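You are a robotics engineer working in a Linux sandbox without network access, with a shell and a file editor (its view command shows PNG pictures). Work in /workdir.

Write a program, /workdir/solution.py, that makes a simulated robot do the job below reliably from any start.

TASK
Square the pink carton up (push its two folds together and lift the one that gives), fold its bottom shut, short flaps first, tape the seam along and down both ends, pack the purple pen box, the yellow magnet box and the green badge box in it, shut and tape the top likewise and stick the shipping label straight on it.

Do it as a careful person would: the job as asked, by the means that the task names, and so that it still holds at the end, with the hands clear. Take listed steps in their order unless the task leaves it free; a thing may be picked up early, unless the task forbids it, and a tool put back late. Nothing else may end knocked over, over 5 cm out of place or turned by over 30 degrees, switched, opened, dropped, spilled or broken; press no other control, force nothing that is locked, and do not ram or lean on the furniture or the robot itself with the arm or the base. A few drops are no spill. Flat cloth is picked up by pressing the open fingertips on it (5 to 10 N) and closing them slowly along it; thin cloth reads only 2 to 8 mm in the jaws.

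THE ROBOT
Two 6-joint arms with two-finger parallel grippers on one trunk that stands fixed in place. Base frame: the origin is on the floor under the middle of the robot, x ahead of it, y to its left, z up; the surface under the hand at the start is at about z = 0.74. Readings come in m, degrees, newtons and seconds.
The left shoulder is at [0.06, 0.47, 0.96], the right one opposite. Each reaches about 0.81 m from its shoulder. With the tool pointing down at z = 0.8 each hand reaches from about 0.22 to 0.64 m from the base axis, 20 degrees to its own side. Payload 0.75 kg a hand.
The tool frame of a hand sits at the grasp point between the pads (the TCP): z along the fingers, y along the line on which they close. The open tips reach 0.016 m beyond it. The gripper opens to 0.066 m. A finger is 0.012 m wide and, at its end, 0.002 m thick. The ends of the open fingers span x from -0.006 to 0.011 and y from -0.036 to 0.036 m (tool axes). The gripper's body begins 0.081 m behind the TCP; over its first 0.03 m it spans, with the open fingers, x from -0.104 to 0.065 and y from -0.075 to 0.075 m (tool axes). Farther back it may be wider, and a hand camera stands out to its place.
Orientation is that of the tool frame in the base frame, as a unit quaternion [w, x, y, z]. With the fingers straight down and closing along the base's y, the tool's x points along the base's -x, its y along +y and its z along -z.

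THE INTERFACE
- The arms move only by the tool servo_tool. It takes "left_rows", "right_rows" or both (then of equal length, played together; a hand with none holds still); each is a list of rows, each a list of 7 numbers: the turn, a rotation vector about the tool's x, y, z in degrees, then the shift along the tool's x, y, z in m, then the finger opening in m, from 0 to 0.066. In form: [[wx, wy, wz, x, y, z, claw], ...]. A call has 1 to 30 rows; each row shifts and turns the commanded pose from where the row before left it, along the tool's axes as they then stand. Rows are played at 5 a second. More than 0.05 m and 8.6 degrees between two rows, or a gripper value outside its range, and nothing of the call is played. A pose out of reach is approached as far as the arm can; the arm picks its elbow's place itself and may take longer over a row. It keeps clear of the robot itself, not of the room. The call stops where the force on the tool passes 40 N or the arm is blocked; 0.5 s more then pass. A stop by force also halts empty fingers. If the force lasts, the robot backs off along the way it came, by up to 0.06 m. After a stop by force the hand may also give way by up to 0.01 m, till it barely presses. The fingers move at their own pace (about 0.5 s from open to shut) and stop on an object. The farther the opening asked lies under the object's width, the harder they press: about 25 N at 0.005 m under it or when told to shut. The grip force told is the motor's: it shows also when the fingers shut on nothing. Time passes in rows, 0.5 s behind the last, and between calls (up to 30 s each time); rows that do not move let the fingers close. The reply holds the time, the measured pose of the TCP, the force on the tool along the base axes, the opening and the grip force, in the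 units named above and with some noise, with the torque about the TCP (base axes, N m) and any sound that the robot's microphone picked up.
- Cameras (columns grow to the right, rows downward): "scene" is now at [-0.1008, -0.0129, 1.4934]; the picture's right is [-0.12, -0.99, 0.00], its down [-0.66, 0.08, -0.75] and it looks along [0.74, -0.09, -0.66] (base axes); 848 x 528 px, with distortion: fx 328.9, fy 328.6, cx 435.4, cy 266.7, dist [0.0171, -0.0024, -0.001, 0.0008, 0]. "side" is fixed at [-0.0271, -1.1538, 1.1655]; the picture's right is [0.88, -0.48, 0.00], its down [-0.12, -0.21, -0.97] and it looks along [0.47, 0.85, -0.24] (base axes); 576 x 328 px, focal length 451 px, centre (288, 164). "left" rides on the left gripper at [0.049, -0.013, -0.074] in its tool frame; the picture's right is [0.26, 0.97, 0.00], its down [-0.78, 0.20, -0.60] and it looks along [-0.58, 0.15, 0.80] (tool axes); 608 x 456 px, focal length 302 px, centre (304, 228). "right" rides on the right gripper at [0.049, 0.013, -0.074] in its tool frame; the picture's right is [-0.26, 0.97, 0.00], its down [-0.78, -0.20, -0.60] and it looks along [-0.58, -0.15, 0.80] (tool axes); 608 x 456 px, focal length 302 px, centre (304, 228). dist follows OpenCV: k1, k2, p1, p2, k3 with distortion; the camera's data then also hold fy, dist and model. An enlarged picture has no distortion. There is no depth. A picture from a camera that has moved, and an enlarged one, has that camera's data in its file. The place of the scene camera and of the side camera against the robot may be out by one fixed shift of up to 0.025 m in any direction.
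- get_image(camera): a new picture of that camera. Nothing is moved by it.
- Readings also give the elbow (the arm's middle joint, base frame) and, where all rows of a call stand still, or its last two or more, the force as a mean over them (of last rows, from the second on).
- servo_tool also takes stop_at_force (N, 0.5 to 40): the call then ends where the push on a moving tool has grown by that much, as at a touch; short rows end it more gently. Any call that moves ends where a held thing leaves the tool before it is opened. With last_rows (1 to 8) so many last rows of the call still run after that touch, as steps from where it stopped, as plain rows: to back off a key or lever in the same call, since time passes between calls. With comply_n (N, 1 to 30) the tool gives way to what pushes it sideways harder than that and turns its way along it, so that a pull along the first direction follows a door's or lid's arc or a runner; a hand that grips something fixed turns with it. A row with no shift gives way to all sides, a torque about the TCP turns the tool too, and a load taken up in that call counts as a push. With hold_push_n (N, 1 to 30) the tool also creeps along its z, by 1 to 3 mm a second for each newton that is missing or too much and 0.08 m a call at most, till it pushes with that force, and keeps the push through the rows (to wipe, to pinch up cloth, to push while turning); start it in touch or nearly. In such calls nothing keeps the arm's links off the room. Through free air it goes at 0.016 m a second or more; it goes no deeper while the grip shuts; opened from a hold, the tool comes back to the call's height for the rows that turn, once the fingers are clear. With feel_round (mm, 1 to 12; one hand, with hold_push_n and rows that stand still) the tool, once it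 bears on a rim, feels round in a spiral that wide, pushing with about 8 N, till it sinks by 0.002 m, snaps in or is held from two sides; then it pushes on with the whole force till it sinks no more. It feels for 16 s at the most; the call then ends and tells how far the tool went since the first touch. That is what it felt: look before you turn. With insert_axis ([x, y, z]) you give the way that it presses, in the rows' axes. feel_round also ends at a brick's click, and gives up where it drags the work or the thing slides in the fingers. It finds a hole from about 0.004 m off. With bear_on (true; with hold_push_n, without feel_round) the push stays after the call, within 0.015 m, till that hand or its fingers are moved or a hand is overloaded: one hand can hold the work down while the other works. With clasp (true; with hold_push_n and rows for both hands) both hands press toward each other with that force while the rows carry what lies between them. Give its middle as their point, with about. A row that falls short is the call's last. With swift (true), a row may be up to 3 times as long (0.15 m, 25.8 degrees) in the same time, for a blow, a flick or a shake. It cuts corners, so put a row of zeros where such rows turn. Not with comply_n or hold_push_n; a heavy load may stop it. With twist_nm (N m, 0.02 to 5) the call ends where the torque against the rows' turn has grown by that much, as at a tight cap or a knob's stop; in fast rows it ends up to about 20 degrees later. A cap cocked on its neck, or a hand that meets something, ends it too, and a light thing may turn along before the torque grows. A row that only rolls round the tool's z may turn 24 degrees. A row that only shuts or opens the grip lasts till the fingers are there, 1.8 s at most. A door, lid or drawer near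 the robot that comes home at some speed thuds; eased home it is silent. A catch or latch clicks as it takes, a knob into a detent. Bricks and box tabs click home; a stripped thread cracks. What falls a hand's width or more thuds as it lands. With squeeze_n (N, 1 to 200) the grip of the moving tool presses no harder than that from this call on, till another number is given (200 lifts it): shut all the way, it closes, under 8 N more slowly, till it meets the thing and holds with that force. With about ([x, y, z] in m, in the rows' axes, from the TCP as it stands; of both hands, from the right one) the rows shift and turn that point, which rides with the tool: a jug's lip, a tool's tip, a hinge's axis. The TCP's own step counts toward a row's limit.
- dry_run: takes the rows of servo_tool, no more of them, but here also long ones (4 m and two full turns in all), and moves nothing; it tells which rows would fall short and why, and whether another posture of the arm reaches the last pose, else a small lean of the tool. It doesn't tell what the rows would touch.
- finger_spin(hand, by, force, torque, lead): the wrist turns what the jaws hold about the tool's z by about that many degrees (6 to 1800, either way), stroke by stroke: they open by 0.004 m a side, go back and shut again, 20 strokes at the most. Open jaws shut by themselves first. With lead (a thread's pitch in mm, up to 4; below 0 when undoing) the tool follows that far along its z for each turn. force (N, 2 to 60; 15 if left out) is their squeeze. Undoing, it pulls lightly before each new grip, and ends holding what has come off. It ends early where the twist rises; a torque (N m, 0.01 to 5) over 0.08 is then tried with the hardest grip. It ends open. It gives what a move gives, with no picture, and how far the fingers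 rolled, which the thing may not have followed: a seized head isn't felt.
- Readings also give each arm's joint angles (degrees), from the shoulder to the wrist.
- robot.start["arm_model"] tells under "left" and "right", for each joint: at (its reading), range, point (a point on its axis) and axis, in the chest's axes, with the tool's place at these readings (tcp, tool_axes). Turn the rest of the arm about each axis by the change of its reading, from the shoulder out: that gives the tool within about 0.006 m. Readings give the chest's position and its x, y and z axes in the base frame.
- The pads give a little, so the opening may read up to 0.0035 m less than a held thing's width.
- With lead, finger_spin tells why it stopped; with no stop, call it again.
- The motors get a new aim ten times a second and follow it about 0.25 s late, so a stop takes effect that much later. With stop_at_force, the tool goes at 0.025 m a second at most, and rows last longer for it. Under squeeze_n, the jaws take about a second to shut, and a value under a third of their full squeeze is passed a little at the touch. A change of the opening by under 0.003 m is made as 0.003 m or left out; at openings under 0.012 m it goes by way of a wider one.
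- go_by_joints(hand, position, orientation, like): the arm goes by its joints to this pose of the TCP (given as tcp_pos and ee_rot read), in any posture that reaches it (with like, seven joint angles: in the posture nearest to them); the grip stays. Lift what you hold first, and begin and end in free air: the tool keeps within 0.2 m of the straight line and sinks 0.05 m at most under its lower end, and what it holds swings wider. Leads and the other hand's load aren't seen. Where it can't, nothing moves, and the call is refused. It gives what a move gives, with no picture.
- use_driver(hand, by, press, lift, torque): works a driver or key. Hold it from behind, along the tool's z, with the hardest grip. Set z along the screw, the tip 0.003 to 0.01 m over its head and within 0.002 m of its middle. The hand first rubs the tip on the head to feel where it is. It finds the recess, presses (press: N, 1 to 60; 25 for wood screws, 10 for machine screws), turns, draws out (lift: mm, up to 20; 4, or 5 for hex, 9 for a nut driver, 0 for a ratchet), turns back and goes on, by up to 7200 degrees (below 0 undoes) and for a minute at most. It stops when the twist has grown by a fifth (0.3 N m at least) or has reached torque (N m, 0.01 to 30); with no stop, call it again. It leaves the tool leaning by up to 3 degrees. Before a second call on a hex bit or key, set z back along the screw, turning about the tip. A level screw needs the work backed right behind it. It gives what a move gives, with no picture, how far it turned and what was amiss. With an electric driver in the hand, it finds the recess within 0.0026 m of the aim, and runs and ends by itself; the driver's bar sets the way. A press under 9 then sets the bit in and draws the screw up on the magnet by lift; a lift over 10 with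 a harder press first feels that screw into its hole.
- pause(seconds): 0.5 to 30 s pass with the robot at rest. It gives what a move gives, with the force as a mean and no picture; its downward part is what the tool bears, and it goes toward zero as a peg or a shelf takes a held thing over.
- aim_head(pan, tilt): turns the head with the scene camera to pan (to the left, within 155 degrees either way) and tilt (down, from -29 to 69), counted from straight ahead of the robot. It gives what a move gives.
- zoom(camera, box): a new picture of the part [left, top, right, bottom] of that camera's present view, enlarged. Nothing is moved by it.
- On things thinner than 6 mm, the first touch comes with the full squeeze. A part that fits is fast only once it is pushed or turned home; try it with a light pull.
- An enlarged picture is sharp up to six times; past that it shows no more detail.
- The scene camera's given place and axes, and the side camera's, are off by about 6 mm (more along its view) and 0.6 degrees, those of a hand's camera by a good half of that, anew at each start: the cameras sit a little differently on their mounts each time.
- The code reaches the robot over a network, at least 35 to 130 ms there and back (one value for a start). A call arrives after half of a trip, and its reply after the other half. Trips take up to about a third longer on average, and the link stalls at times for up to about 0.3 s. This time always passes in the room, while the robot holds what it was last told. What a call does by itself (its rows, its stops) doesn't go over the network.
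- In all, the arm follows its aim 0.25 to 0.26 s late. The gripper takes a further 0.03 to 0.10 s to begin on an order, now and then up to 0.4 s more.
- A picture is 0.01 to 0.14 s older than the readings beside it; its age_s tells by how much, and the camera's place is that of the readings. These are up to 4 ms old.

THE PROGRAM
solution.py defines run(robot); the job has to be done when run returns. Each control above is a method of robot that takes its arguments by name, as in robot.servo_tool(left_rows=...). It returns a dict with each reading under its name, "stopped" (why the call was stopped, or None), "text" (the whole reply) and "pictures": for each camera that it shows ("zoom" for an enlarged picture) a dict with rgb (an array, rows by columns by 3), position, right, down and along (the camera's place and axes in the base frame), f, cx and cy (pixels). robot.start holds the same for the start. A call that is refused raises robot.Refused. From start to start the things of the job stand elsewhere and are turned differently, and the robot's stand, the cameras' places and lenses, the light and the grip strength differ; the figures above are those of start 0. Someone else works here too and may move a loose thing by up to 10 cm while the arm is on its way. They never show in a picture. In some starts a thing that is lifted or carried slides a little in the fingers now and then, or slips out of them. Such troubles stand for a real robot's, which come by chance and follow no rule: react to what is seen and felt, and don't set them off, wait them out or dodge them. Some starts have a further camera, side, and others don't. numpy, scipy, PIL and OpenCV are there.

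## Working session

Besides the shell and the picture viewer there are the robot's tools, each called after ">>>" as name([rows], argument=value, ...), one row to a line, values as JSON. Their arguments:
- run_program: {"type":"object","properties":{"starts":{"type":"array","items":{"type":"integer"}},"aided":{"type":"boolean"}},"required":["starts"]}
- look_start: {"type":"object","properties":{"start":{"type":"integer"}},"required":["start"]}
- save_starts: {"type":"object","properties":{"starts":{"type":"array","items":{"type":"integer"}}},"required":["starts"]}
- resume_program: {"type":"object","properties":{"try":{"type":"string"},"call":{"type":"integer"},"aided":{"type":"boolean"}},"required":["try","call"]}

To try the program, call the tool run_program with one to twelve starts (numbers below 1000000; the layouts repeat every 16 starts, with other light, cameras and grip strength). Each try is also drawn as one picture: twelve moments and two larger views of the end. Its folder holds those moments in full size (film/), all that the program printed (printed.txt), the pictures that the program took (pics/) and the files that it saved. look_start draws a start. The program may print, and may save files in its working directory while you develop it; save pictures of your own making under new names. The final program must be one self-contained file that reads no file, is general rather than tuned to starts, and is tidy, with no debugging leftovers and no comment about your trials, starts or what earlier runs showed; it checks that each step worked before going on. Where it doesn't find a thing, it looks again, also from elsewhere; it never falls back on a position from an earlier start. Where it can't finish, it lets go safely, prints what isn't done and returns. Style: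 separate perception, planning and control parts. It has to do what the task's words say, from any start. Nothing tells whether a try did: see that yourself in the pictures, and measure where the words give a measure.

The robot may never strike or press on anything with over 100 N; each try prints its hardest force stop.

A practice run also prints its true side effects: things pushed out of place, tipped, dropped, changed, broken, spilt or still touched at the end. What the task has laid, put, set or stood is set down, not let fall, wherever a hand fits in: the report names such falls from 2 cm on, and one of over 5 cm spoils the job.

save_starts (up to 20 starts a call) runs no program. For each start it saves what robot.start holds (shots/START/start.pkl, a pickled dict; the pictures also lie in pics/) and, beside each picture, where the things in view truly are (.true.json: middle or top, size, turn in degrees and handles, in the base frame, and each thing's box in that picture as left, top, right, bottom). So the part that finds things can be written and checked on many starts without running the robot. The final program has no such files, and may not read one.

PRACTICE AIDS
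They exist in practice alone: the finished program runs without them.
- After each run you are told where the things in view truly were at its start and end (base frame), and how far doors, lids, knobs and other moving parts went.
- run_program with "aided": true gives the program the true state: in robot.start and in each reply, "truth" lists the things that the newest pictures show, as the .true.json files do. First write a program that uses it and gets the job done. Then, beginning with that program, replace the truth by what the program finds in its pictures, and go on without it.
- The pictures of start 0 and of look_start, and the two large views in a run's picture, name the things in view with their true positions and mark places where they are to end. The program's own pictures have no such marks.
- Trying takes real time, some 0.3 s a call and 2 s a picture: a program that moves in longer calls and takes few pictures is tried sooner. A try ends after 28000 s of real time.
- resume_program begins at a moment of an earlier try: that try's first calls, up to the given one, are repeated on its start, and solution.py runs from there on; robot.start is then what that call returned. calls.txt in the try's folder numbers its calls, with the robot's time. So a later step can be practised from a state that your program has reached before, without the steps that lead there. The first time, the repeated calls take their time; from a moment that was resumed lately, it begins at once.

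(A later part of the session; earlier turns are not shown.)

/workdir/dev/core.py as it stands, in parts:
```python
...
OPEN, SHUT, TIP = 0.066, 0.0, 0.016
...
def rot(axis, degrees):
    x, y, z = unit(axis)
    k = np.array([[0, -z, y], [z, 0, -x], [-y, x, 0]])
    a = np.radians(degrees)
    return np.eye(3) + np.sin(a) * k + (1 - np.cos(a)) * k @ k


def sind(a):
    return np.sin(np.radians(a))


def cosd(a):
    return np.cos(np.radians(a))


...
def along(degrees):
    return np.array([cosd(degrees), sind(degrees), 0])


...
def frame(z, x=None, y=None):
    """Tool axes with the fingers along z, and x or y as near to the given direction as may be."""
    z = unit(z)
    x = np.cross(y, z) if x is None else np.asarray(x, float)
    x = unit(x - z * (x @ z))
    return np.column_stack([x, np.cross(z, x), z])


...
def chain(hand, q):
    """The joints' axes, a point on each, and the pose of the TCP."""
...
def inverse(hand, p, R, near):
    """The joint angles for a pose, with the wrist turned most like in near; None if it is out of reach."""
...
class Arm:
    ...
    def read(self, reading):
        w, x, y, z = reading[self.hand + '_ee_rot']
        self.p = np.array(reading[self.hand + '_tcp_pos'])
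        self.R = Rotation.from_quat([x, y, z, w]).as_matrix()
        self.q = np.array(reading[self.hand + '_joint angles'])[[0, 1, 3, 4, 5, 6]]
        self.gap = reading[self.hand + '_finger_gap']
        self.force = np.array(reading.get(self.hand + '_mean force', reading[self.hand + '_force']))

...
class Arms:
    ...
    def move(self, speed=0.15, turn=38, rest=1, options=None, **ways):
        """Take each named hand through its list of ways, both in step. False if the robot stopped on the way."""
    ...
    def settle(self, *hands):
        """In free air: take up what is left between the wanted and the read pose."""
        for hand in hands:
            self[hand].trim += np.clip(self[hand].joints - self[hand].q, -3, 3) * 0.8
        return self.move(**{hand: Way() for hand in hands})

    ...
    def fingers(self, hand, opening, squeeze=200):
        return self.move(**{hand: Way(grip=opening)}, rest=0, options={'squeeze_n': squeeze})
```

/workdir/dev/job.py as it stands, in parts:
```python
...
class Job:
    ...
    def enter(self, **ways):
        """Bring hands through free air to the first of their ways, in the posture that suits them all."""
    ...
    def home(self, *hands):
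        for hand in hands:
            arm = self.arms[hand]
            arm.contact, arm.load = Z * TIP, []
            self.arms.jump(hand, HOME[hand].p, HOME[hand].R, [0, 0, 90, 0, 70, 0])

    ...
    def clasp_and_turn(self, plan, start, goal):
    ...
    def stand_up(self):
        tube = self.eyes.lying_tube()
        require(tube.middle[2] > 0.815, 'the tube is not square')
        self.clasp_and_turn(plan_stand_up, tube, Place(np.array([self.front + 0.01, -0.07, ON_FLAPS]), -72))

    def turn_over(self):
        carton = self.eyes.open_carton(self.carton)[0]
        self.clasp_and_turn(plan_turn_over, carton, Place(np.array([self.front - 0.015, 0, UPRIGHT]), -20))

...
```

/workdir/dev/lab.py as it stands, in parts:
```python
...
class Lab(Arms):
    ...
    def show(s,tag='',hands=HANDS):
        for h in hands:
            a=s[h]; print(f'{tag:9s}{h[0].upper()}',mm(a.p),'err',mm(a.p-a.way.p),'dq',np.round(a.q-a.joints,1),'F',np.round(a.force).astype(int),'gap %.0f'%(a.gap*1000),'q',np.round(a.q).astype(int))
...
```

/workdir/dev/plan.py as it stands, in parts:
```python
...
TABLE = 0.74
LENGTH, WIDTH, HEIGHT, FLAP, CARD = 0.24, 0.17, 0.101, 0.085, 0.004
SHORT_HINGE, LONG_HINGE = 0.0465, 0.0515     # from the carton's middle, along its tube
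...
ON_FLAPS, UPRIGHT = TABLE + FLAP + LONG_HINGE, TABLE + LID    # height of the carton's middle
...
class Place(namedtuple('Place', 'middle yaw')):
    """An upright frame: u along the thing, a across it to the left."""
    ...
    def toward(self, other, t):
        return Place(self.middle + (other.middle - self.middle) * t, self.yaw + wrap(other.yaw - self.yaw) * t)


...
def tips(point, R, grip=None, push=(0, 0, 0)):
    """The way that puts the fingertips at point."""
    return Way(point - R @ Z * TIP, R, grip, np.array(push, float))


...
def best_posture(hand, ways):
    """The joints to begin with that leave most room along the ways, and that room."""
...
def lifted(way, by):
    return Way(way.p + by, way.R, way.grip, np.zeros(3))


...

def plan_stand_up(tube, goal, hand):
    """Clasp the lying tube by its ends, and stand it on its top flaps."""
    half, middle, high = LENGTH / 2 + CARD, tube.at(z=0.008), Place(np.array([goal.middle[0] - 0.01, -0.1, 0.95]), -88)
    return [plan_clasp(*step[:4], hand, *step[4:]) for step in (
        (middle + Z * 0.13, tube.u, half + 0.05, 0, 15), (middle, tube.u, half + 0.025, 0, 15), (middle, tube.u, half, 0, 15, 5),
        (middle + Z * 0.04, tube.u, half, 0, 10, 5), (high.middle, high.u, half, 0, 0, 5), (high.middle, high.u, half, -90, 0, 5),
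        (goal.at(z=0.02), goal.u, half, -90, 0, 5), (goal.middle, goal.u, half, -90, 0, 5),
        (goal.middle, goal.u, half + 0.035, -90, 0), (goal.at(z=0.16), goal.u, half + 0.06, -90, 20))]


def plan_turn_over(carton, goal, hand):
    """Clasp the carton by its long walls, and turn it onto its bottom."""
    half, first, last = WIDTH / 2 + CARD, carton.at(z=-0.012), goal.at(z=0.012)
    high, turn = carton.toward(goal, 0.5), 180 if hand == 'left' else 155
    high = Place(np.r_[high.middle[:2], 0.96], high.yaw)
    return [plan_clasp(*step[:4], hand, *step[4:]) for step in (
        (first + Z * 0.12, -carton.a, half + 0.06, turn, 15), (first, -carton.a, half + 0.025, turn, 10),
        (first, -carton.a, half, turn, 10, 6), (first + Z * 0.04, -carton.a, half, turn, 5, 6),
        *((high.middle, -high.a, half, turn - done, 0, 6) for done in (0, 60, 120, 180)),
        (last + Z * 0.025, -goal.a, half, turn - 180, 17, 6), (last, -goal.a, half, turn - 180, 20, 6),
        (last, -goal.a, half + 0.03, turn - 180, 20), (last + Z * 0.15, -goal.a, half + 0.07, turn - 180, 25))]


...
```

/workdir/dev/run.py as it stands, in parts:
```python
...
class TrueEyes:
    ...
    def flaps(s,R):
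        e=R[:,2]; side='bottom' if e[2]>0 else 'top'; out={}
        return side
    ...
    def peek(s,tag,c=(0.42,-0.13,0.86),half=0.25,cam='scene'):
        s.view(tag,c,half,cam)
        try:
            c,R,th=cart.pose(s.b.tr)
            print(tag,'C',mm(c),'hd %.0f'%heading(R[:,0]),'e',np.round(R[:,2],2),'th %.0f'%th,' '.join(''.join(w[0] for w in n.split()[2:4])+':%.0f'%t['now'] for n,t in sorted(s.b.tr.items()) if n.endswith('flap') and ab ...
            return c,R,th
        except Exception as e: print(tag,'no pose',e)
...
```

```bash
cd /workdir; cat dev/run.py dev/lab.py dev/cart.py dev/gunx.py dev/go.sh dev/log.sh dev/tail.sh dev/sheet.py
```

```text
from lab import *
import job, plan
from plan import *
SEE=False
class TrueEyes:
    """Takes the pictures, answers from the truth, and keeps both for work on the vision."""
    def __init__(s,b): s.b=b; s.k=0
    def keep(s,tag,pic,**more):
        pickle.dump(dict(tag=tag,pic=pic,truth=s.b.tr,arms={h:(s.b[h].p,s.b[h].R,s.b[h].q,s.b[h].gap) for h in HANDS},**more),open(f'v{s.b.n:03d}_{tag}.pkl','wb'))
    def view(s,tag,P,half,cam='scene'):
        p=s.b.zoom(cam,np.array(P),half); s.keep(tag,p); return p
    def calibrate(s):
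        s.b.call('aim_head',pan=0,tilt=50); s.keep('all',s.b.image('scene'))
    def table_edge(s): return 0.33 if s.label().middle[0]>0.7 else 0.28
    def thing(s,word): return [t for n,t in s.b.seen.items() if word in n][0]
    def box(s,name):
        t=s.thing(name); return Place(np.array(t['centre']),t['yaw'])
    def box_under_hand(s,name,guess):
        s.keep('hand_'+name,s.b.image('left')); return s.box(name)
    def label(s):
        t=s.thing('label'); return Place(np.array(t['centre']),t['yaw']+90)
    def gun(s):
        try: P,R=geo.gunpose(s.thing('gun')); return Place(P,heading(R[:,0]))
        except IndexError: return Place(geo.GUN_P,10)
    def held_gun(s,roller,axes):
        s.view('gun',roller+Z*0.08,0.2); gp,gR=gunx.inhand(s.b); r=s.b['right']; return r.p+r.R@gp,r.R@gR
    def flat_carton(s):
        s.view('flat',[0.45,-0.19,0.74],0.24); c,R,th=cart.pose(s.b.tr); u=unit(R[:,0]*[1,1,0])
        return Place((c-u*0.085)*[1,1,0]+Z*TABLE,heading(u))
    def lying_tube(s):
        c,R,th=s.peek('tube'); return Place(c,heading(R[:,0]))
    def flaps(s,R):
        e=R[:,2]; side='bottom' if e[2]>0 else 'top'; out={}
        return side
    def open_carton(s,guess):
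        c,R,th=s.peek('carton',guess.middle+Z*0.03,0.2); yaw=guess.yaw+wrap(heading(R[:,0])-guess.yaw,180)+(th-90)/2*0
        P=Place(c*[1,1,0]+Z*guess.middle[2],yaw); side='bottom' if R[2,2]>0 else 'top'; F={'left':-15,'right':-15}
        for n,t in s.b.tr.items():
            if n.endswith(side+' flap'):
                d=np.array(t['pivot'])-c
                F[('left' if d@P.a>0 else 'right') if abs(d@P.a)>abs(d@P.u) else 'far' if d@P.u>0 else 'near']=t['now']
        return P,F
    def peek(s,tag,c=(0.42,-0.13,0.86),half=0.25,cam='scene'):
        s.view(tag,c,half,cam)
        try:
            c,R,th=cart.pose(s.b.tr)
            print(tag,'C',mm(c),'hd %.0f'%heading(R[:,0]),'e',np.round(R[:,2],2),'th %.0f'%th,' '.join(''.join(w[0] for w in n.split()[2:4])+':%.0f'%t['now'] for n,t in sorted(s.b.tr.items()) if n.endswith('flap') and abs(t['now'])>2))
            return c,R,th
        except Exception as e: print(tag,'no pose',e)
def go(robot,stages,state=None,Eyes=TrueEyes,see=''):
    import contextlib,io
    if isinstance(stages,str):
        if '..' in stages:
            names=[n+('2' if n in ALL[:i] else '') for i,n in enumerate(ALL)]; a,z=stages.split('..'); stages=ALL[names.index(a) if a else 0:names.index(z)+1 if z else None]
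        else: stages=stages.split()
    with open('log.txt','w',buffering=1) as f, contextlib.redirect_stdout(f): go2(robot,stages,state,Eyes,see)
    L=open('log.txt').read().split('\n'); print('\n'.join([l[:130] for l in L if any(w in l for w in ('STOP','TROUBLE','CRASH','thud','WARN'))][-5:]+[l for l in L if 'MARK' in l][-1:]))
def go2(robot,stages,state,Eyes,SEE):
    b=Lab(robot,state); j=job.Job(b,Eyes(b))
    j.__dict__.update(b.mem.get('job',{})); j.eyes.__dict__.update(b.mem.get('eyes',{})); b.pics.update(b.mem.get('pics',{})); b.seen={**b.mem.get('seen',{}),**b.seen}
    def mark(name):
        b.mem.update(job={k:v for k,v in j.__dict__.items() if k not in('arms','eyes','mark','see')},eyes={k:v for k,v in j.eyes.__dict__.items() if k not in ('b','arms')},pics=b.pics,seen=b.seen); b.mark(name)
    j.mark=mark
    if SEE: j.see=lambda tag: gsee(j,tag,(b['right'].tip-j.carton.middle)@j.carton.u) if isinstance(tag,str) else fsee(j,tag)
    for i,st in enumerate(stages):
        name=st if isinstance(st,str) else st.__name__
        try: getattr(j,st)() if isinstance(st,str) else st(j)
        except Trouble as e: print('TROUBLE',name,e); j.eyes.peek('trouble'); return
        except Exception as e:
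            import traceback; print('CRASH',repr(e),[(f.name,f.lineno) for f in traceback.extract_tb(e.__traceback__)][-3:]); return
        done=j.__dict__.setdefault('done',[]); done.append(name); mark(name+('2' if done.count(name)>1 else ''))
def gsee(j,tag,at=0.1,cam='side',half=0.13):
    b=j.arms; c=j.carton; r=b['right']; B=np.array([c.u,c.a,Z])
    j.eyes.view(tag,c.at(at,0,0.05),half,cam)
    try:
        cc,R,th=cart.pose(b.tr); P,tl,ro=gunx.truegun(b,-c.u); cc=cc+Z*LID
        print(tag.replace(' ','')[:22],'true',mm(B@(P-cc)),'model',mm(B@(held_gun(j.hold,r.p,r.R,r.way.push)[0]-cc)),'err',mm(B@(r.tip-r.way.p-r.way.R@r.contact)),'F',np.round(B@r.force).astype(int),'tilt %.0f roll %.0f'%(tl,ro),'mv',mm(B@(cc-c.middle))[:2],'hd %.0f'%(wrap(heading(R[:,0])-c.yaw,180)),'gap %.0f'%(r.gap*1000))
    except Exception as e: print(tag,'?',e)
SEAL='to_side shut_short to_work shut_long take_gun tape_far_end tape_top tape_near_end return_gun'.split()
ALL='survey clear_table place_flat square overbend stand_up'.split()+SEAL+'turn_over spread_flaps pack'.split()+SEAL+['take_label','stick_label']

def fsee(j,tag):
    b=j.arms; f=j.flat; B=np.array([f.u,f.a,Z]); l,r=b['left'],b['right']
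    j.eyes.view('sq',f.at(0.085,0,0.03),0.2)
    c,R,th=cart.pose(b.tr); t=np.radians(th); d=R@[np.cos(t),np.sin(t),0]
    lf=c-R[:,0]*0.122-d*0.087; rf=c+R[:,0]*0.122+d*0.087
    print(*tag,'th %.1f'%th,'L-fold',mm(B@(l.tip-lf)),'R-fold',mm(B@(r.tip-rf)),'foldz',mm([lf[2]-TABLE,rf[2]-TABLE]),'du',mm((lf-f.at(-.122))@f.u),'hd %.0f'%(heading(R[:,0])-f.yaw),'F',np.round(B@l.force).astype(int),np.round(B@r.force).astype(int),'d',mm(np.linalg.norm(l.tip-r.tip)))
from core import *
import pickle, json
import cart, gunx, geo
np.set_printoptions(precision=3,suppress=True,linewidth=200)
mm=lambda v:np.round(np.asarray(v)*1000).astype(int)
class Lab(Arms):
    def __init__(s,robot,state=None):
        super().__init__(robot); s.n=0; s.mem={}; s.pics={}; s.tr={t['name']:t for t in robot.start.get('truth',[])}; s.seen=dict(s.tr); s.t=0
        if state:
            d=pickle.load(open(state,'rb')); s.n,s.mem=d['n'],d['mem']
            if 'arm' in d: s.arm=d['arm']
            else:
                for h in HANDS:
                    s[h].aim=d['cmd'][h]; s[h].grip=d['grip'][h]; s[h].way=Way(*d['cmd'][h],d['grip'][h],np.zeros(3))
    def mark(s,name):
        pickle.dump(dict(arm=s.arm,n=s.n,mem=s.mem),open(name+'.pkl','wb')); print('MARK',name,'call',s.n,'t',s.t)
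    def call(s,name,**kw):
        k=len(s.sounds); r=super().call(name,**kw); s.n+=1; s.t=r.get('t',s.t)
        if 'truth' in r: s.tr={t['name']:t for t in r['truth']}; s.seen.update(s.tr)
        if r.get('stopped'): print('   STOP',r['stopped'][:150])
        odd=[l[:160] for l in r['text'].split('\n') if name in('servo_tool','go_by_joints') and not l.startswith(('left_','right_','chest','head','t:','left joints','right joints','stops so far','stopped'))]
        if odd: print('   NOTE',odd)
        return r
    def pos(s,h): return s[h].p
    def ori(s,h): return s[h].R
    def show(s,tag='',hands=HANDS):
        for h in hands:
            a=s[h]; print(f'{tag:9s}{h[0].upper()}',mm(a.p),'err',mm(a.p-a.way.p),'dq',np.round(a.q-a.joints,1),'F',np.round(a.force).astype(int),'gap %.0f'%(a.gap*1000),'q',np.round(a.q).astype(int))
    def image(s,cam):
        p=s.call('get_image',camera=cam)['pictures'][cam]; s.pics[cam]=p; return p
    def zoom(s,cam,P,half):
        if cam not in s.pics: s.pics[cam]=s.robot.start['pictures'][cam] if cam in s.robot.start.get('pictures',{}) else s.image(cam)
        p=s.pics[cam]; d=np.array(P)-p['position']; k=p['f']/(d@p['along'])
        u,v=p['cx']+k*d@p['right'], p['cy']+k*d@p['down']
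        H,W=p['rgb'].shape[:2]; hh=min(half*k,H/2-1); w=hh*W/H
        u=np.clip(u,w,W-w); v=np.clip(v,hh,H-hh)
        return s.call('zoom',camera=cam,box=[int(u-w),int(v-hh),int(u+w),int(v+hh)])['pictures']['zoom']
    def look(s,*a,**k): return cart.look(s,*a,**k)
from bot import *
from geo import *
def model(th):
    t=np.radians(th); d=np.array([np.cos(t),np.sin(t),0]); n=np.array([-np.sin(t),np.cos(t),0])
    W={'front':-0.085*d-0.002*Y,'back':0.085*d+0.002*Y,'left':-0.12*X+0.002*n,'right':0.12*X-0.002*n}
    m={}
    for k,p in W.items():
        m['pink carton' if k=='front' else f'pink carton {k} wall']=('centre',p)
        e=0.0515 if k in('front','back') else 0.0465
        m[f'pink carton {k} top flap']=('pivot',p-Z*e); m[f'pink carton {k} bottom flap']=('pivot',p+Z*e)
    return m
def pose(tr):
    """centre, axes (u, front->back, toward the BOTTOM flaps), theta"""
    th=[t['now'] if 'back' not in n else 180-t['now'] for n,t in tr.items() if n.startswith('pink') and n.endswith('wall')]
    th=th[0] if th else 90
    m=model(th); A=np.array([v[1] for n,v in m.items() if n in tr]); B=np.array([tr[n][v[0]] for n,v in m.items() if n in tr])
    R=Rot.align_vectors(B-B.mean(0),A-A.mean(0))[0].as_matrix(); c=B.mean(0)-R@A.mean(0)
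    return c,R,th
def look(b,tag='',c=(0.44,-0.1,0.87),half=0.24,cam='scene'):
    b.zoom(cam,np.array(c),half)
    try:
        c,R,th=pose(b.tr)
        print(tag,'C',c,'hd %.0f'%np.degrees(np.arctan2(R[1,0],R[0,0])),'e',R[:,2],'th %.1f'%th,' '.join(''.join(w[0] for w in n.split()[2:4])+':%.0f'%t['now'] for n,t in sorted(b.tr.items()) if n.endswith('flap') and abs(t['now'])>2))
        return c,R,th
    except Exception as e: print(tag,'no pose',e)
from bot import *
from geo import *
def gunname(b): return [n for n in b.tr if 'gun' in n][0]
def inhand(b):
    t=b.tr[gunname(b)]; R=b.ori('right'); p=b.pos('right')
    c=R.T@(t['centre']-p); h=R.T@(t['handles'][0]-p)
    d=c-h; x=unit(d+Y*0.0175); y=unit(-Y+x*x[1]); G=np.column_stack([x,y,np.cross(x,y)])
    return h+G@[0.235,-0.033,0],G
def truegun(b,T):
    """roller, tilt; assumes the gun's plane is upright"""
    t=b.tr[gunname(b)]; c=np.array(t['centre']); h=np.array(t['handles'][0]); d=c-h
    tilt=np.degrees(np.arctan2(-d@T,-d[2])-np.arctan2(0.0175,0.0935))
    x=unit(d)*1.0; z=unit(np.cross(np.cross(d,np.cross(Z,T)),d)); x=rot(z,-np.degrees(np.arctan2(0.0175,0.0935)))@x; y=np.cross(z,x)
    return h+x*0.235-y*0.033,tilt,np.degrees(np.arcsin(z[2]))
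def handfor(gp,gR,P,T,tilt):
    """hand pose with roller at P, travel T, handle leaning forward by tilt"""
    x=-Z*np.cos(np.radians(tilt))-T*np.sin(np.radians(tilt)); z=np.cross(Z,T); W=np.column_stack([x,np.cross(z,x),z])
    R=W@gR.T; return P-R@gp,R
def roller(b,gp): return b.pos('right')+b.ori('right')@gp
def grasp(beta,xg=-0.2,depth=0.004):
    b=np.radians(beta); z=np.array([np.cos(b),0,-np.sin(b)]); x=np.array([np.sin(b),0,np.cos(b)])
    return np.array([xg,0.033,0])+z*depth,frame(z,x=x)
#!/bin/bash
# usage: go.sh "stage stage"|ALL|from..to [RUN_startS/mark] [see]   -> writes solution.py
cd /workdir; dev/snap.sh
S=None; [ -n "$2" ] && S="'/workdir/runs/$2.pkl'"
cat > solution.py <<F
import sys; sys.path.insert(0,'/workdir/dev')
from run import *
def run(robot): go(robot,'$1',$S,see='$3')
F
#!/bin/bash
# usage: log.sh RUN_startS [from-regex] [to-regex] ; GV=exclude regex
f=/workdir/runs/${1:-$(ls -t /workdir/runs | head -1)}/log.txt
if [ -n "$2" ]; then sed -n "/$2/,/${3:-zzzz}/p" $f; else cat $f; fi | grep -v "${GV:-room}" | sed "s/NOTE \['heard: //; s/'\]//" | cut -c1-${W:-140}
#!/bin/bash
# usage: tail.sh N COLS W [glob]
cd /workdir; d=$(ls -d runs/* | tail -1)
python3 dev/sheet.py ${2:-3} ${3:-510} $(ls $d/pics/${4:-*zoom.png} | tail -$1)
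import sys
from PIL import Image, ImageDraw
import os
def sheet(paths,out,cols=2,w=760):
    ims=[Image.open(p).convert('RGB') for p in paths]
    ims=[i.resize((w,int(i.height*w/i.width)),Image.LANCZOS) for i in ims]
    h=max(i.height for i in ims); rows=(len(ims)+cols-1)//cols
    S=Image.new('RGB',(cols*w,rows*h))
    for k,i in enumerate(ims):
        d=ImageDraw.Draw(i); d.rectangle([0,0,110,12],fill=(0,0,0)); d.text((2,0),os.path.basename(paths[k])[:-4],fill=(255,255,0))
        S.paste(i,((k%cols)*w,(k//cols)*h))
    S.save(out)
if __name__=='__main__':
    sheet(sys.argv[3:],'/workdir/tmp/s.png',int(sys.argv[1]),int(sys.argv[2]))
```

```bash
cd /workdir; W=170 dev/log.sh 091_start12 "MARK to_work " | head -150
```

```text
MARK to_work call 137 t 249.9
carton C [ 423 -107  876] hd -25 e [-0. -0.  1.] th 92 fb:-14 lb:92 rb:95
wedge    L [460  -8 960] err [-3 -1 -1] dq [ 0.2 -0.   0.3  0.1 -0.   0.2] F [-5  4  0] gap 39 q [  33   50   54   73   75 -100]
wedge C [ 421 -110  876] hd -24 e [-0. -0.  1.] th 90 bb:-14 fb:-14 lb:92 rb:95
first    L [460 -11 962] err [-4 -4  0] dq [ 0.5  0.2 -0.3  0.1 -0.1  0.5] F [0 2 1] gap 40 q [  33   51   54   73   75 -100]
first    R [ 390 -137  944] err [ 1 -6 -1] dq [-0.4 -0.2  0.3 -1.3  0.4  0. ] F [-2 -3 12] gap 40 q [ 41  10 105  16  40 -35]
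carton C [ 414 -109  876] hd -25 e [-0.  0.  1.] th 88 bb:-11 bt:3 fb:90 lb:92 rb:95
long     L [424 -66 938] err [-1  2 -4] dq [ 0.   0.1  0.1 -0.9  0.3  0.8] F [ 2 -2  7] gap 39 q [ 44  46  56  51  57 -78]
long     R [ 391 -134  944] err [ 2 -3 -1] dq [-0.2  0.2 -0.3 -1.3  0.5  0.1] F [ 2  0 12] gap 40 q [ 41  10 105  16  40 -34]
carton C [ 416 -106  876] hd -25 e [-0.  0.  1.] th 88 bb:90 bt:4 fb:90 lb:92 rb:95
straddle L [338 -68 946] err [ 0 -1  2] dq [-0.  -0.2  0.1 -0.1 -0.4  0.2] F [ 1  0 16] gap 66 q [ 71  30  82 -48  36  68]
straddle C [ 415 -107  876] hd -25 e [ 0. -0.  1.] th 88 bb:90 bt:3 fb:90 lb:92 rb:95
MARK shut_long call 156 t 287.4
grip     R [ 488 -494  764] err [-1 -1 -1] dq [-0.1  0.2  0.  -0.1  0.2  0.1] F [1 0 3] gap 22 q [  -6   36   97 -171  -51  -22]
   hold [ 5. 23. -8.] [0.2 0.4 4.7]
MARK take_gun call 165 t 307.0
(0.162,-0.045,-15) true [165   4 -42] model [162   2 -43] err [-1  0  2] F [-1 -1 -2] tilt -14 roll -1 mv [ 0 -2] hd 0 gap 22
   rip, rip
(0.136,-0.02,-14,-3.7, true [136  11 -27] model [139   8 -29] err [-4  3 -5] F [ 4 -1 -6] tilt -15 roll -0 mv [-6 -4] hd 0 gap 22
   rip
(0.097,0.012,15,-0.5,6 true [102   9  10] model [93  2  8] err [-4  1 -4] F [2 3 1] tilt 16 roll -1 mv [ 0 -2] hd 0 gap 22
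   bear ('right',) 5
   bear ('right',) 0
   rip, rip, rip
(0.04,0.012,25,0,6) true [53  3 11] model [46  0  6] err [ 6 -2 -2] F [3 2 2] tilt 26 roll -0 mv [ 0 -2] hd 0 gap 22
MARK tape_far_end call 176 t 326.2
   bear ('right',) 1
   rip, rip
(-0.03,0.012,38,0,6) true [-21   0  11] model [-27   0   6] err [ 4 -2 -1] F [2 2 2] tilt 38 roll 1 mv [ 0 -2] hd 0 gap 22
   bear ('right',) 1
   rip, rip, rip
(-0.09,0.012,54,0,6) true [-77  -5  10] model [-88   0   6] err [ 4 -2  0] F [ 1 -1  3] tilt 54 roll 1 mv [ 0 -2] hd 0 gap 22
   bear ('right',) 0
MARK tape_top call 182 t 340.5
   rip
(-0.11,0.012,55,0,6) true [-96  -2  11] model [-108    1    6] err [ 3 -1  0] F [ 1 -1  2] tilt 55 roll 1 mv [ 0 -2] hd 0 gap 22
   rip
(-0.122,0.012,55,0,6) true [-107   -3   10] model [-120    2    6] err [4 0 0] F [ 2 -2  2] tilt 55 roll 1 mv [ 0 -2] hd -0 gap 22
(-0.134,0.012,55,0,6) true [-120   -3    9] model [-132    2    6] err [ 4  0 -1] F [ 2 -3  2] tilt 54 roll 1 mv [ 0 -2] hd -0 gap 22
(-0.146,0.012,55,0,6) true [-143   -7  -11] model [-151   -3   -9] err [ -3  -6 -15] F [ 2 -3 -4] tilt 51 roll 2 mv [ 0 -2] hd -0 gap 22
(-0.137,-0.032,56) true [-137    0  -18] model [-160    5  -35] err [-4  3  2] F [-1  1 -2] tilt 60 roll 0 mv [ 0 -2] hd -0 gap 22
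   rip
(-0.136,-0.032,56,3,1) true [-136   -2  -22] model [-158    5  -36] err [-4  3  0] F [-5  1 -3] tilt 60 roll 1 mv [ 0 -2] hd -0 gap 22
   rip
(-0.136,-0.061,58,4.2, true [-136   -2  -61] model [-151    4  -66] err [ 3  2 -2] F [-5  1 -2] tilt 58 roll 1 mv [ 0 -2] hd -0 gap 23
(-0.136,-0.059,48,3) true [-136   -1  -61] model [-151    3  -65] err [ 4  0 -2] F [-5  2 -6] tilt 49 roll 1 mv [ 0 -2] hd -0 gap 24
(-0.136,-0.059,43,3) true [-136   -1  -60] model [-150    4  -64] err [ 4  1 -1] F [-5  3 -5] tilt 44 roll 1 mv [ 0 -2] hd -0 gap 24
   snap
(-0.136,-0.059,38,3) true [-138    1  -61] model [-150    3  -64] err [5 1 0] F [-5  3 -4] tilt 39 roll 1 mv [ 0 -2] hd 0 gap 24
(-0.18,0.05,35) true [-200   -1   34] model [-198    2   43] err [ 2  0 -2] F [ 0  0 -6] tilt 31 roll 2 mv [ 0 -2] hd 0 gap 24
MARK tape_near_end call 207 t 366.5
laid     R [ 488 -495  763] err [-2 -2 -2] dq [ 0.2  0.2  0.  -1.2  0.1  0.2] F [2 0 2] gap 22 q [  -6   36   97 -172  -51  -22]
MARK return_gun call 213 t 388.0
carton C [ 414 -109  876] hd -25 e [0. 0. 1.] th 88 bb:90 fb:90 lb:92 rb:95
   bear ('left', 'right') 4
   bear ('left', 'right') 0
clasp    L [454 -18 868] err [-2 -1  1] dq [ 0.1  0.3 -0.5  0.1 -0.5  0.1] F [-2 17  2] gap 50 q [  33   66   48  -96  -79 -113]
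clasp    R [ 372 -203  868] err [ 1 -3  1] dq [-0.4 -0.1  0.3  0.2 -0.3 -0.1] F [ -8 -15   5] gap 50 q [  22   28  142  -45  -73 -148]
clasp C [ 419 -111  876] hd -26 e [ 0. -0.  1.] th 88 bb:90 fb:90 lb:92 rb:95
low      L [440  93 832] err [-6 -5 -3] dq [ 0.8  0.7 -0.6 -0.5 -0.4  0. ] F [5 8 0] gap 50 q [  24   52   81 -101  -77   48]
low      R [371 -98 833] err [-3  0 -2] dq [ 0.3  0.4  0.2  0.2 -0.5 -0.1] F [ -4 -11   2] gap 50 q [ 38  34 127 -37 -58  37]
low C [409  -2 825] hd 157 e [-0.24  0.07 -0.97] th 88 bb:90 fb:90 lb:92 rb:93
down     L [443  95 811] err [-3 -3  0] dq [ 0.4  0.2 -0.4 -0.2 -0.4 -0.3] F [ 1 10  1] gap 50 q [  24   54   81 -102  -74   48]
down     R [371 -96 809] err [-3  2 -2] dq [ 0.4  0.2 -0.1  0.   0.1  0.1] F [-4 -9  2] gap 50 q [ 38  37 126 -37 -55  36]
down C [414  -1 793] hd 158 e [-0.   -0.01 -1.  ] th 88 bb:90 fb:90 lb:92 rb:93
MARK turn_over call 231 t 426.3
carton C [384   2 792] hd 180 e [ 0.  0. -1.] th 90 
pinch    L [302 107 916] err [-4  0 -1] dq [ 0.5 -0.1  0.4 -0.  -0.2  0.3] F [-2 -4 14] gap 0 q [ 67  10 112 -36  43  93]
pinch    R [313 -85 920] err [-3  1 -2] dq [ 0.2  0.2  0.1  0.6 -0.1 -0.2] F [0 3 0] gap 6 q [54 24 84  7 73 52]
MARK spread_flaps call 244 t 454.7
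carton C [379  -6 792] hd 172 e [-0. -0. -1.] th 90 ft:-2
   gap 0.0136
   gap 0.0351
over     L [360 -40 892] err [-2 -2 -2] dq [ 0.3  0.4 -0.3  0.4  0.1 -0. ] F [ 1 -2  0] gap 35 q [56 39 66 14 56 43]
over C [379  -6 792] hd 170 e [ 0.  0. -1.] th 88 bb:90 fb:90 ft:-2 lb:90
in       L [340 -33 778] err [ 0  2 -3] dq [-0.2  0.2  0.2  0.4  0.  -0.5] F [0 0 2] gap 35 q [57 46 77 17 38 39]
in C [379  -6 792] hd 170 e [-0.  0. -1.] th 88 bb:90 fb:90 ft:-2 lb:90 rb:92
Place(middle=array([ 0.344, -0.037,  0.77 ]), yaw=172.0)
Place(middle=array([ 0.343, -0.038,  0.762]), yaw=171.0)
carton C [379  -6 792] hd 172 e [-0. -0. -1.] th 90 ft:-2
   gap 0.0493
over     L [362  23 897] err [-1 -1  1] dq [ 0.2  0.5 -1.1  0.1  0.9  0.4] F [-4  6 -2] gap 49 q [ 61  54  35 -13 102  51]
over C [379  -6 792] hd 170 e [ 0.  0. -1.] th 88 bb:90 fb:90 ft:-2 lb:90
in       L [330  28 784] err [1 0 0] dq [-0.2  0.2 -0.3  0.3  0.1  0.1] F [0 3 4] gap 49 q [60 60 46 -4 92 54]
in C [379  -6 792] hd 170 e [-0.  0. -1.] th 88 bb:90 fb:90 ft:-2 lb:90 rb:90
Place(middle=array([0.326, 0.034, 0.771]), yaw=-9.0)
Place(middle=array([0.326, 0.037, 0.763]), yaw=-10.0)
carton C [379  -6 792] hd 172 e [-0. -0. -1.] th 90 ft:-2
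   gap 0.049
   STOP stopped in row 6 (left hand): the held thing left the tool; the commanded pose is now the measured one
over     L [499 345 907] err [1 0 2] dq [-0.  -0.2 -0.1  0.  -0.2 -0.1] F [ 1  1 -2] gap 22 q [16 17 98  0 53  0]
over C [379  -6 792] hd 170 e [ 0.  0. -1.] th 88 bb:90 lb:90
   STOP stopped in row 7 (left hand): the force on the tool passed its limit at 40 N (the readings are from after the stop); the commanded pose is now the mea
in       L [396  -9 855] err [0 0 0] dq [0. 0. 0. 0. 0. 0.] F [-1  0  3] gap 0 q [ 62  55  42 -21  82  55]
in C [358 -91 792] hd 170 e [ 0.  0. -1.] th 88 bb:90 bt:38 fb:90 ft:-2 lb:90
Place(middle=array([0.482, 0.343, 0.758]), yaw=159.0)
Place(middle=array([0.482, 0.343, 0.758]), yaw=159.0)
MARK pack call 313 t 554.3
carton C [ 332 -128  796] hd 165 e [ 0.35 -0.   -0.94] th 88 ft:-2
pinch    L [281  -4 914] err [-2  2 -3] dq [ 0.2 -0.1  0.6 -0.1 -0.1  0. ] F [0 0 1] gap 0 q [ 74  22  95 -37  42  84]
pinch    R [ 243 -200  920] err [-2 -2 -1] dq [ 0.  -0.   0.3 -0.1  0.3 -0.5] F [0 0 1] gap 3 q [ 47   2 116  16  66  54]
MARK to_side2 call 325 t 581.6
carton C [412 -23 792] hd 108 e [ 0.01 -0.   -1.  ] th 90 
   STOP stopped in row 14 (right hand): the arm was blocked (hand on something outside); the commanded pose is now the measured one
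short    L [395  92 878] err [0 0 0] dq [0. 0. 0. 0. 0. 0.] F [ 2 -2 -1] gap 25 q [  40   20  116   93   23 -113]
short    R [ 482 -166  888] err [0 0 0] dq [0. 0. 0. 0. 0. 0.] F [1 0 0] gap 25 q [  19   35   87   58   65 -112]
short C [423 -44 792] hd 107 e [ 0. -0. -1.] th 88 bb:90 bt:12 lb:90 lt:2 rb:90
   STOP stopped in row 8 (right hand): the arm was blocked (hand on something outside); the commanded pose is now the measured one
MARK shut_short2 call 336 t 624.1
carton C [445 -31 792] hd 97 e [ 0.01 -0.   -1.  ] th 90 
pinch    L [541  52 939] err [ 1 -9 23] dq [ 0.3 -1.5 -0.2  1.9 -1.2 -0.2] F [-1  1 13] gap 0 q [ 30  49  46  40  68 -59]
pinch    R [339  18 916] err [ 6 -3 -3] dq [-0.7  0.1  0.4 -0.5 -0.8 -0.1] F [2 0 1] gap 3 q [ 60  32  72   1  57 142]
   NOTE ["left hand out of reach, approached as far as the arm can: row 1 (row 1: the arm can't take that pose from this posture; short by 0.0 m and 5.0 degrees)"]
MARK to_work2 call 348 t 652.4
carton C [ 420 -113  792] hd 155 e [ 0.01  0.   -1.  ] th 90 
   STOP stopped in row 12 (left hand): the force on the tool passed its limit at 42 N (the readings are from after the stop); the commanded pose is now the me
wedge    L [336 -53 908] err [0 0 0] dq [0. 0. 0. 0. 0. 0.] F [ 1 -2  3] gap 14 q [ 73  31  97 -97  34 119]
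wedge C [ 380 -109  831] hd 148 e [ 0.36 -0.15 -0.92] th 88 bb:90 fb:90 rb:90 rt:54
   STOP stopped in row 7 (left hand): the force on the tool passed its limit at 44 N (the readings are from after the stop); the commanded pose is now the mea
first    L [338 -54 909] err [0 0 0] dq [0. 0. 0. 0. 0. 0.] F [ 0 -2  4] gap 14 q [ 73  31  97 -98  34 121]
first    R [ 356 -205  917] err [0 0 0] dq [0. 0. 0. 0. 0. 0.] F [1 0 0] gap 40 q [ 23   7 145 -54 -51  24]
carton C [ 390 -105  830] hd 152 e [ 0.35 -0.12 -0.93] th 88 bb:90 fb:90 rb:90 rt:53
long     L [438 -35 853] err [37 30 -5] dq [-4.1 -0.2  0.5 -2.1 -0.1 -0.4] F [6 7 0] gap 40 q [ 41  49  66  58  50 -94]
long     R [ 359 -210  920] err [ 3 -5  3] dq [-1.  -0.5  0.1 -0.5 -0.4  0. ] F [-3 -6  1] gap 40 q [ 22   7 145 -54 -51  24]
carton C [ 343 -114  805] hd 154 e [-0.07 -0.14 -0.99] th 88 bb:90 fb:90 ft:3 lb:90 rb:90 rt:22
straddle L [280 -66 843] err [ 14   8 -19] dq [-1.7  1.7  0.2  0.1 -0.9  1. ] F [-1  2  0] gap 66 q [ 78  37  91 -66  33  95]
straddle C [ 340 -188  799] hd -156 e [ 0.33 -0.   -0.94] th 88 bb:90 fb:90 lb:90 rb:90 rt:23
MARK shut_long2 call 367 t 693.2
grip     R [ 494 -494  765] err [-1 -1  0] dq [-0.1 -0.1  0.3 -0.   0.3 -0.2] F [1 0 3] gap 22 q [  -6   37   96 -171  -52  -22]
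   hold [ 6. 20. -4.] [ 0.1 -0.8  4.3]
MARK take_gun2 call 376 t 712.9
(0.162,-0.045,-15) true [140  51 -47] model [138  51 -48] err [-1  0  1] F [ 1  0 -3] tilt -15 roll -1 mv [ 23 -51] hd 67 gap 22
(0.136,-0.02,-14,-3.7, true [106  42 -25] model [111  44 -27] err [-6  0 -5] F [ 5  1 -7] tilt -16 roll 1 mv [ 20 -44] hd 82 gap 22
(0.162,-0.02,-15) true [149  44 -27] model [140  45 -22] err [-1 -1  0] F [-3 -3 -4] tilt -12 roll 0 mv [ 22 -46] hd 79 gap 22
(0.162,-0.045,-15) true [144  45 -50] model [133  46 -46] err [1 0 0] F [ 0  0 -2] tilt -12 roll 0 mv [ 22 -46] hd 79 gap 22
(0.136,-0.02,-14,-3.7, true [107  44 -27] model [106  46 -25] err [-5  1 -5] F [ 6  1 -6] tilt -14 roll 1 mv [ 18 -45] hd 82 gap 23
(0.162,-0.02,-15) true [142  43 -26] model [134  44 -21] err [-1 -1 -1] F [-4 -2 -4] tilt -13 roll 1 mv [ 19 -45] hd 80 gap 22
(0.162,-0.045,-15) true [136  45 -50] model [127  46 -44] err [-1  0  1] F [ 0 -1 -2] tilt -12 roll 0 mv [ 18 -46] hd 77 gap 22
(0.136,-0.02,-14,-3.7, true [108  43 -29] model [101  46 -24] err [-3  2 -4] F [ 7  1 -6] tilt -12 roll 1 mv [ 17 -44] hd 82 gap 23
(0.162,-0.02,-15) true [135  43 -29] model [128  45 -21] err [ 0  0 -2] F [-2 -1 -4] tilt -13 roll 1 mv [ 18 -45] hd 82 gap 22
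(0.162,-0.045,-15) true [127  43 -52] model [120  45 -44] err [0 1 1] F [ 1  1 -2] tilt -13 roll 1 mv [ 18 -45] hd 82 gap 22
(0.136,-0.02,-14,-3.7, true [107  41 -39] model [ 91  44 -26] err [-5 -1 -7] F [ 5  1 -7] tilt -10 roll 2 mv [ 17 -45] hd 82 gap 24
(0.162,-0.02,-15) true [126  40 -32] model [119  43 -20] err [-2 -2 -1] F [-3 -2 -3] tilt -13 roll 1 mv [ 17 -45] hd 82 gap 22
TROUBLE tape_far_end the tape does not take on the far end
trouble C [ 339 -161  793] hd -124 e [ 0.03 -0.   -1.  ] th 88 bb:90 fb:90 lb:90 rb:90 rt:23
```

```bash
cd /workdir
python3 - <<'E'
import re
p='/workdir/dev/plan.py'; s=open(p).read()
a=s.index('def plan_stand_up'); b=s.index('def plan_turn_over')
s=s[:a]+'''def plan_stand_up(tube, goal):
    """The right hand pinches the lying tube's upper long flap, and swings the tube onto its top flaps."""
    def ways(swing, side):
        def on(share, turn, bend, above=0.0, out=0.0, grip=None):
            place = tube.toward(goal, share)
            body, flap = rot(place.u, -turn), rot(place.u, bend - turn)
            height = TABLE + (LONG_HINGE + FLAP) * sind(turn) + (WIDTH + CARD) / 2 * cosd(turn) + CARD / 2 * (turn < 90)
            hinge = np.r_[place.middle[:2], height + above] + body @ (Z * (WIDTH + CARD) / 2 - place.a * LONG_HINGE)
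            return tips(hinge - flap @ place.a * (FLAP - 0.026 + out), flap @ frame(along(place.yaw + 90 + swing), y=side * Z), grip)
        return [lifted(on(0, 0, -12, out=0.05, grip=OPEN), Z * 0.08), on(0, 0, -6, out=0.045), on(0, 0, -4),
                on(0, 12, 6, 0.004), on(0.1, 30, 10, 0.01), on(0.3, 50, 12, 0.012), on(0.6, 70, 12, 0.012), on(1, 90, 12, 0.012),
                on(1, 90, 6, -0.002), on(1, 90, 0, grip=0.04), on(1, 90, 0, 0.06)]
    return max((ways(swing, side) for swing in (15, 30) for side in (1, -1)), key=lambda w: best_posture('right', w)[1])


'''+s[b:]
open(p,'w').write(s)
p='/workdir/dev/job.py'; s=open(p).read()
a=s.index("        self.clasp_and_turn(plan_stand_up"); b=s.index('    def turn_over')
s=s[:a]+'''        arms, goal = self.arms, Place(np.array([self.front + 0.01, -0.055, ON_FLAPS]), -72)
        ways = plan_stand_up(tube, goal)
        self.enter(right=ways)
        arms.move(right=ways[1])
        arms.settle('right')
        arms.move(right=ways[2], speed=0.08)
        arms.fingers('right', SHUT, 15)
        arms.show('pinch', ['right']); self.eyes.peek('pinch')
        for w in ways[3:8]:
            arms.move(right=w, speed=0.1, turn=30)
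            arms.show('swing', ['right']); self.eyes.peek('swing')
        arms.move(right=ways[8], speed=0.03)
        arms.show('down', ['right']); self.eyes.peek('down')
        arms.fingers('right', 0.04)
        arms.move(right=ways[9:], speed=0.1)
        self.home('right')
        self.carton = goal
        self.eyes.peek('stood')

'''+s[b:]
open(p,'w').write(s)
E
cd dev; python3 - <<'E'
from plan import *
np.set_printoptions(precision=3,suppress=True,linewidth=200)
for x in (.39,.425):
  for y in (-.06,-.11,-.17):
    for yaw in (-100,-90,-80):
        w=plan_stand_up(Place(np.array([x,y,.827]),yaw),Place(np.array([x+.01,-.055,ON_FLAPS]),-72))
        q,room=best_posture('right',w); print(x,y,yaw,round(room),np.round(q),np.round(w[2].R[:,2],2),np.round(w[2].R[:,0],1))
for k in w:
    q=inverse('right',k.p,k.R,q); print(k.p,np.round(q),chain('right',q)[1][3])
E
cat ../runs/091_start5/log.txt | sed -n '/MARK square/,/MARK overbend/p;/MARK overbend/,+3p'
```

```text
0.39 -0.06 -100 -90 [  95.   21.  100.  -80.   84. -146.] [ 0.99  0.09 -0.07] [-0.1  1.   0. ]
0.39 -0.06 -90 -90 [  95.   11.  116.  -87.   75. -141.] [ 0.96  0.26 -0.07] [-0.3  1.   0. ]
0.39 -0.06 -80 -90 [  93.    1.  130.  -96.   66. -137.] [ 0.9   0.42 -0.07] [-0.4  0.9  0. ]
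0.39 -0.11 -100 -90 [  96.   13.  113.  -80.   83. -141.] [ 0.99  0.09 -0.07] [-0.1  1.   0. ]
0.39 -0.11 -90 -90 [  96.    3.  127.  -87.   75. -138.] [ 0.96  0.26 -0.07] [-0.3  1.   0. ]
0.39 -0.11 -80 -90 [  94.   -7.  140.  -96.   67. -135.] [ 0.9   0.42 -0.07] [-0.4  0.9  0. ]
0.39 -0.17 -100 -90 [  97.    4.  126.  -80.   84. -137.] [ 0.99  0.09 -0.07] [-0.1  1.   0. ]
0.39 -0.17 -90 -90 [  97.   -7.  139.  -87.   76. -136.] [ 0.96  0.26 -0.07] [-0.3  1.   0. ]
0.39 -0.17 -80 -90 [  95.  -19.  151.  -95.   67. -136.] [ 0.9   0.42 -0.07] [-0.4  0.9  0. ]
0.425 -0.06 -100 -90 [  90.   21.  101.  -83.   80. -146.] [ 0.99  0.09 -0.07] [-0.1  1.   0. ]
0.425 -0.06 -90 -90 [  90.   11.  116.  -90.   70. -141.] [ 0.96  0.26 -0.07] [-0.3  1.   0. ]
0.425 -0.06 -80 -90 [  86.    1.  130. -100.   61. -136.] [ 0.9   0.42 -0.07] [-0.4  0.9  0. ]
0.425 -0.11 -100 -90 [  90.   13.  113.  -84.   79. -142.] [ 0.99  0.09 -0.07] [-0.1  1.   0. ]
0.425 -0.11 -90 -90 [  89.    3.  127.  -91.   70. -138.] [ 0.96  0.26 -0.07] [-0.3  1.   0. ]
0.425 -0.11 -80 -90 [  86.   -7.  140. -102.   60. -134.] [ 0.9   0.42 -0.07] [-0.4  0.9  0. ]
0.425 -0.17 -100 -90 [  90.    4.  127.  -84.   79. -138.] [ 0.99  0.09 -0.07] [-0.1  1.   0. ]
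0.425 -0.17 -90 -90 [  89.   -7.  139.  -92.   70. -136.] [ 0.96  0.26 -0.07] [-0.3  1.   0. ]
0.425 -0.17 -80 -90 [  84.  -19.  151. -103.   59. -134.] [ 0.9   0.42 -0.07] [-0.4  0.9  0. ]
[ 0.255 -0.204  1.022] [  84.  -19.  151. -103.   59. -134.] [ 0.078 -0.288  1.062]
[ 0.258 -0.204  0.928] [  84.   12.  156. -119.   78.  -99.] [ 0.078 -0.288  0.949]
[ 0.302 -0.196  0.921] [  72.   17.  153. -132.   79.  -97.] [ 0.121 -0.28   0.935]
[ 0.321 -0.193  0.963] [  67.    4.  151. -133.   66. -107.] [ 0.141 -0.277  0.983]
[ 0.357 -0.176  1.022] [  58.  -11.  137. -113.   33. -136.] [ 0.189 -0.261  1.088]
[ 0.404 -0.145  1.056] [ 49.  -5. 113. -37.  25. 147.] [ 0.267 -0.228  1.174]
[ 0.456 -0.099  1.053] [ 44.  14.  80.  -1.  51. 115.] [ 0.37  -0.175  1.217]
MARK square call 63 t 86.3
92       L [399 -42 761] err [-3 -5  3] dq [ 0.6 -0.1 -0.4 -0.1 -0.1  0.9] F [-1  8  4] gap 66 q [  48   52   80   75   30 -103]
92       R [ 409 -296  923] err [-3  5  0] dq [ 0.7  0.3 -0.5  0.2  0.5  0.1] F [-2 -4  5] gap 66 q [ 41  25  89 -29  92 134]
92 C [ 412 -169  832] hd -83 e [-0.99 -0.12  0.  ] th 96 
106      R [ 405 -256  915] err [-5  9 -2] dq [ 1.   0.1 -0.1  0.8 -0.3 -0.2] F [-2 -1  7] gap 66 q [ 44  30  83 -27  94 136]
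106 C [ 409 -149  824] hd -83 e [-0.99 -0.12 -0.  ] th 109 
over     R [ 409 -198  873] err [ 1 -5  7] dq [-0.5 -0.5 -0.2 -0.2  1.1  0.2] F [-6 -8 15] gap 66 q [ 49  43  69 -25  98 141]
over C [ 417 -121  803] hd -84 e [-0.99 -0.11  0.  ] th 135 
free C [ 420 -183  828] hd -85 e [-1.   -0.09 -0.  ] th 90 
MARK overbend call 75 t 107.5
MARK overbend call 75 t 107.5
tube C [ 420 -183  828] hd -85 e [-1.   -0.09 -0.  ] th 90 
   room left 22
   room right 19AttributeError: 'NoneType' object has no attribute 'rint'

The above exception was the direct cause of the following exception:

Traceback (most recent call last):
  File "<stdin>", line 9, in <module>
TypeError: loop of ufunc does not support argument 0 of type NoneType which has no callable rint method
```

```bash
cd /workdir; python3 - <<'E'
p='/workdir/dev/plan.py'; s=open(p).read()
a=s.index('def plan_stand_up'); b=s.index('def plan_turn_over')
s=s[:a]+'''def plan_stand_up(tube, goal):
    """The right hand pinches the lying tube's upper long flap, and swings the tube onto its top flaps."""
    def ways(swing, side):
        def on(share, turn, bend, above=0.0, back=0.0, grip=None):
            place = tube.toward(goal, share)
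            body, flap = rot(place.u, -turn), rot(place.u, bend - turn)
            height = TABLE + (LONG_HINGE + FLAP) * sind(turn) + (WIDTH / 2 + CARD) * cosd(turn)
            hinge = np.r_[place.middle[:2], height + above] + body @ (Z * (WIDTH + CARD) / 2 - place.a * LONG_HINGE)
            R = flap @ frame(along(place.yaw + 90 + swing), y=side * Z)
            return tips(hinge + place.u * 0.03 - flap @ place.a * (FLAP - 0.024) - R @ Z * back, R, grip)
        return [on(0, 0, -8, 0.06, 0.06, OPEN), on(0, 0, -5, 0, 0.05), on(0, 0, -4),
                on(0, 12, 6, 0.004), on(0.1, 30, 10, 0.01), on(0.3, 50, 12, 0.012), on(0.6, 70, 12, 0.012), on(1, 90, 12, 0.012),
                on(1, 90, 6, -0.002), on(1, 90, 4, grip=0.04), on(1, 90, 4, 0, 0.06)]
    return max((ways(swing, side) for swing in (24, 32) for side in (1, -1)), key=lambda w: min(best_posture('right', w)[1], 12))


'''+s[b:]
open(p,'w').write(s)
E
cd dev; python3 - <<'E'
from plan import *
np.set_printoptions(precision=3,suppress=True,linewidth=200)
for x in (.39,.425):
  for y in (-.11,-.21):
    for yaw in (-100,-80):
        w=plan_stand_up(Place(np.array([x,y,.827]),yaw),Place(np.array([x+.01,-.065,ON_FLAPS]),-72))
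        q,room=best_posture('right',w); print(x,y,yaw,round(room),np.round(q),np.round(w[2].R[:,2],2),np.round(w[2].R[:,0],1))
for k in w:
    q=inverse('right',k.p,k.R,q); print(k.p,np.round(q),chain('right',q)[1][3])
E
```

```text
0.39 -0.11 -100 8 [ 99.   2. 141. -97.  77.  58.] [ 0.93  0.37 -0.06] [ 0.4 -0.9 -0. ]
0.39 -0.11 -80 0 [  90.  -14.  159. -115.   65.   62.] [ 0.83  0.56 -0.06] [ 0.6 -0.8 -0. ]
0.39 -0.21 -100 1 [105.  -8. 153. -85.  85.  58.] [ 0.97  0.24 -0.06] [ 0.2 -1.  -0. ]
0.39 -0.21 -80 -4 [  91.  -45.  176.   73.  -60. -134.] [ 0.83  0.56 -0.06] [ 0.6 -0.8 -0. ]
0.425 -0.11 -100 -90 [  93.    6.  134.  -94.   77. -126.] [ 0.97  0.24 -0.06] [-0.2  1.   0. ]
0.425 -0.11 -80 -90 [  78.  -13.  158. -127.   59. -114.] [ 0.83  0.56 -0.06] [-0.6  0.8  0. ]
0.425 -0.21 -100 -90 [  95.   -9.  154.  -93.   79. -122.] [ 0.97  0.24 -0.06] [-0.2  1.   0. ]
0.425 -0.21 -80 -90 [  59.  -41.  174. -141.   42. -114.] [ 0.83  0.56 -0.06] [-0.6  0.8  0. ]
[ 0.258 -0.301  0.994] [  59.  -41.  174. -141.   42. -114.] [ 0.094 -0.413  1.02 ]
[ 0.265 -0.296  0.927] [  57.   14.  177. -157.   95.  -84.] [ 0.1   -0.407  0.942]
[ 0.306 -0.268  0.921] [  48.   15.  168. -166.   89.  -88.] [ 0.141 -0.38   0.934]
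[ 0.325 -0.265  0.963] [  43.   -5.  165. -170.   65.  -91.] [ 0.161 -0.376  0.982]
[ 0.362 -0.245  1.022] [  37.  -22.  148. -177.   18.  -85.] [ 0.209 -0.357  1.085]
[ 0.41  -0.208  1.056] [  34.  -13.  122. -156.  -17. -100.] [ 0.287 -0.318  1.168]
[ 0.464 -0.152  1.053] [  33.    7.   91. -161.  -46.  -88.] [ 0.391 -0.255  1.208]
[ 0.514 -0.078  1.014] [  34.   40.   41. -160.  -80.  -76.] [ 0.503 -0.167  1.192]
[ 0.522 -0.075  1.001] [  34.   54.   17. -158.  -96.  -71.] [ 0.528 -0.158  1.183]AttributeError: 'NoneType' object has no attribute 'rint'

The above exception was the direct cause of the following exception:

Traceback (most recent call last):
  File "<stdin>", line 9, in <module>
TypeError: loop of ufunc does not support argument 0 of type NoneType which has no callable rint method
```

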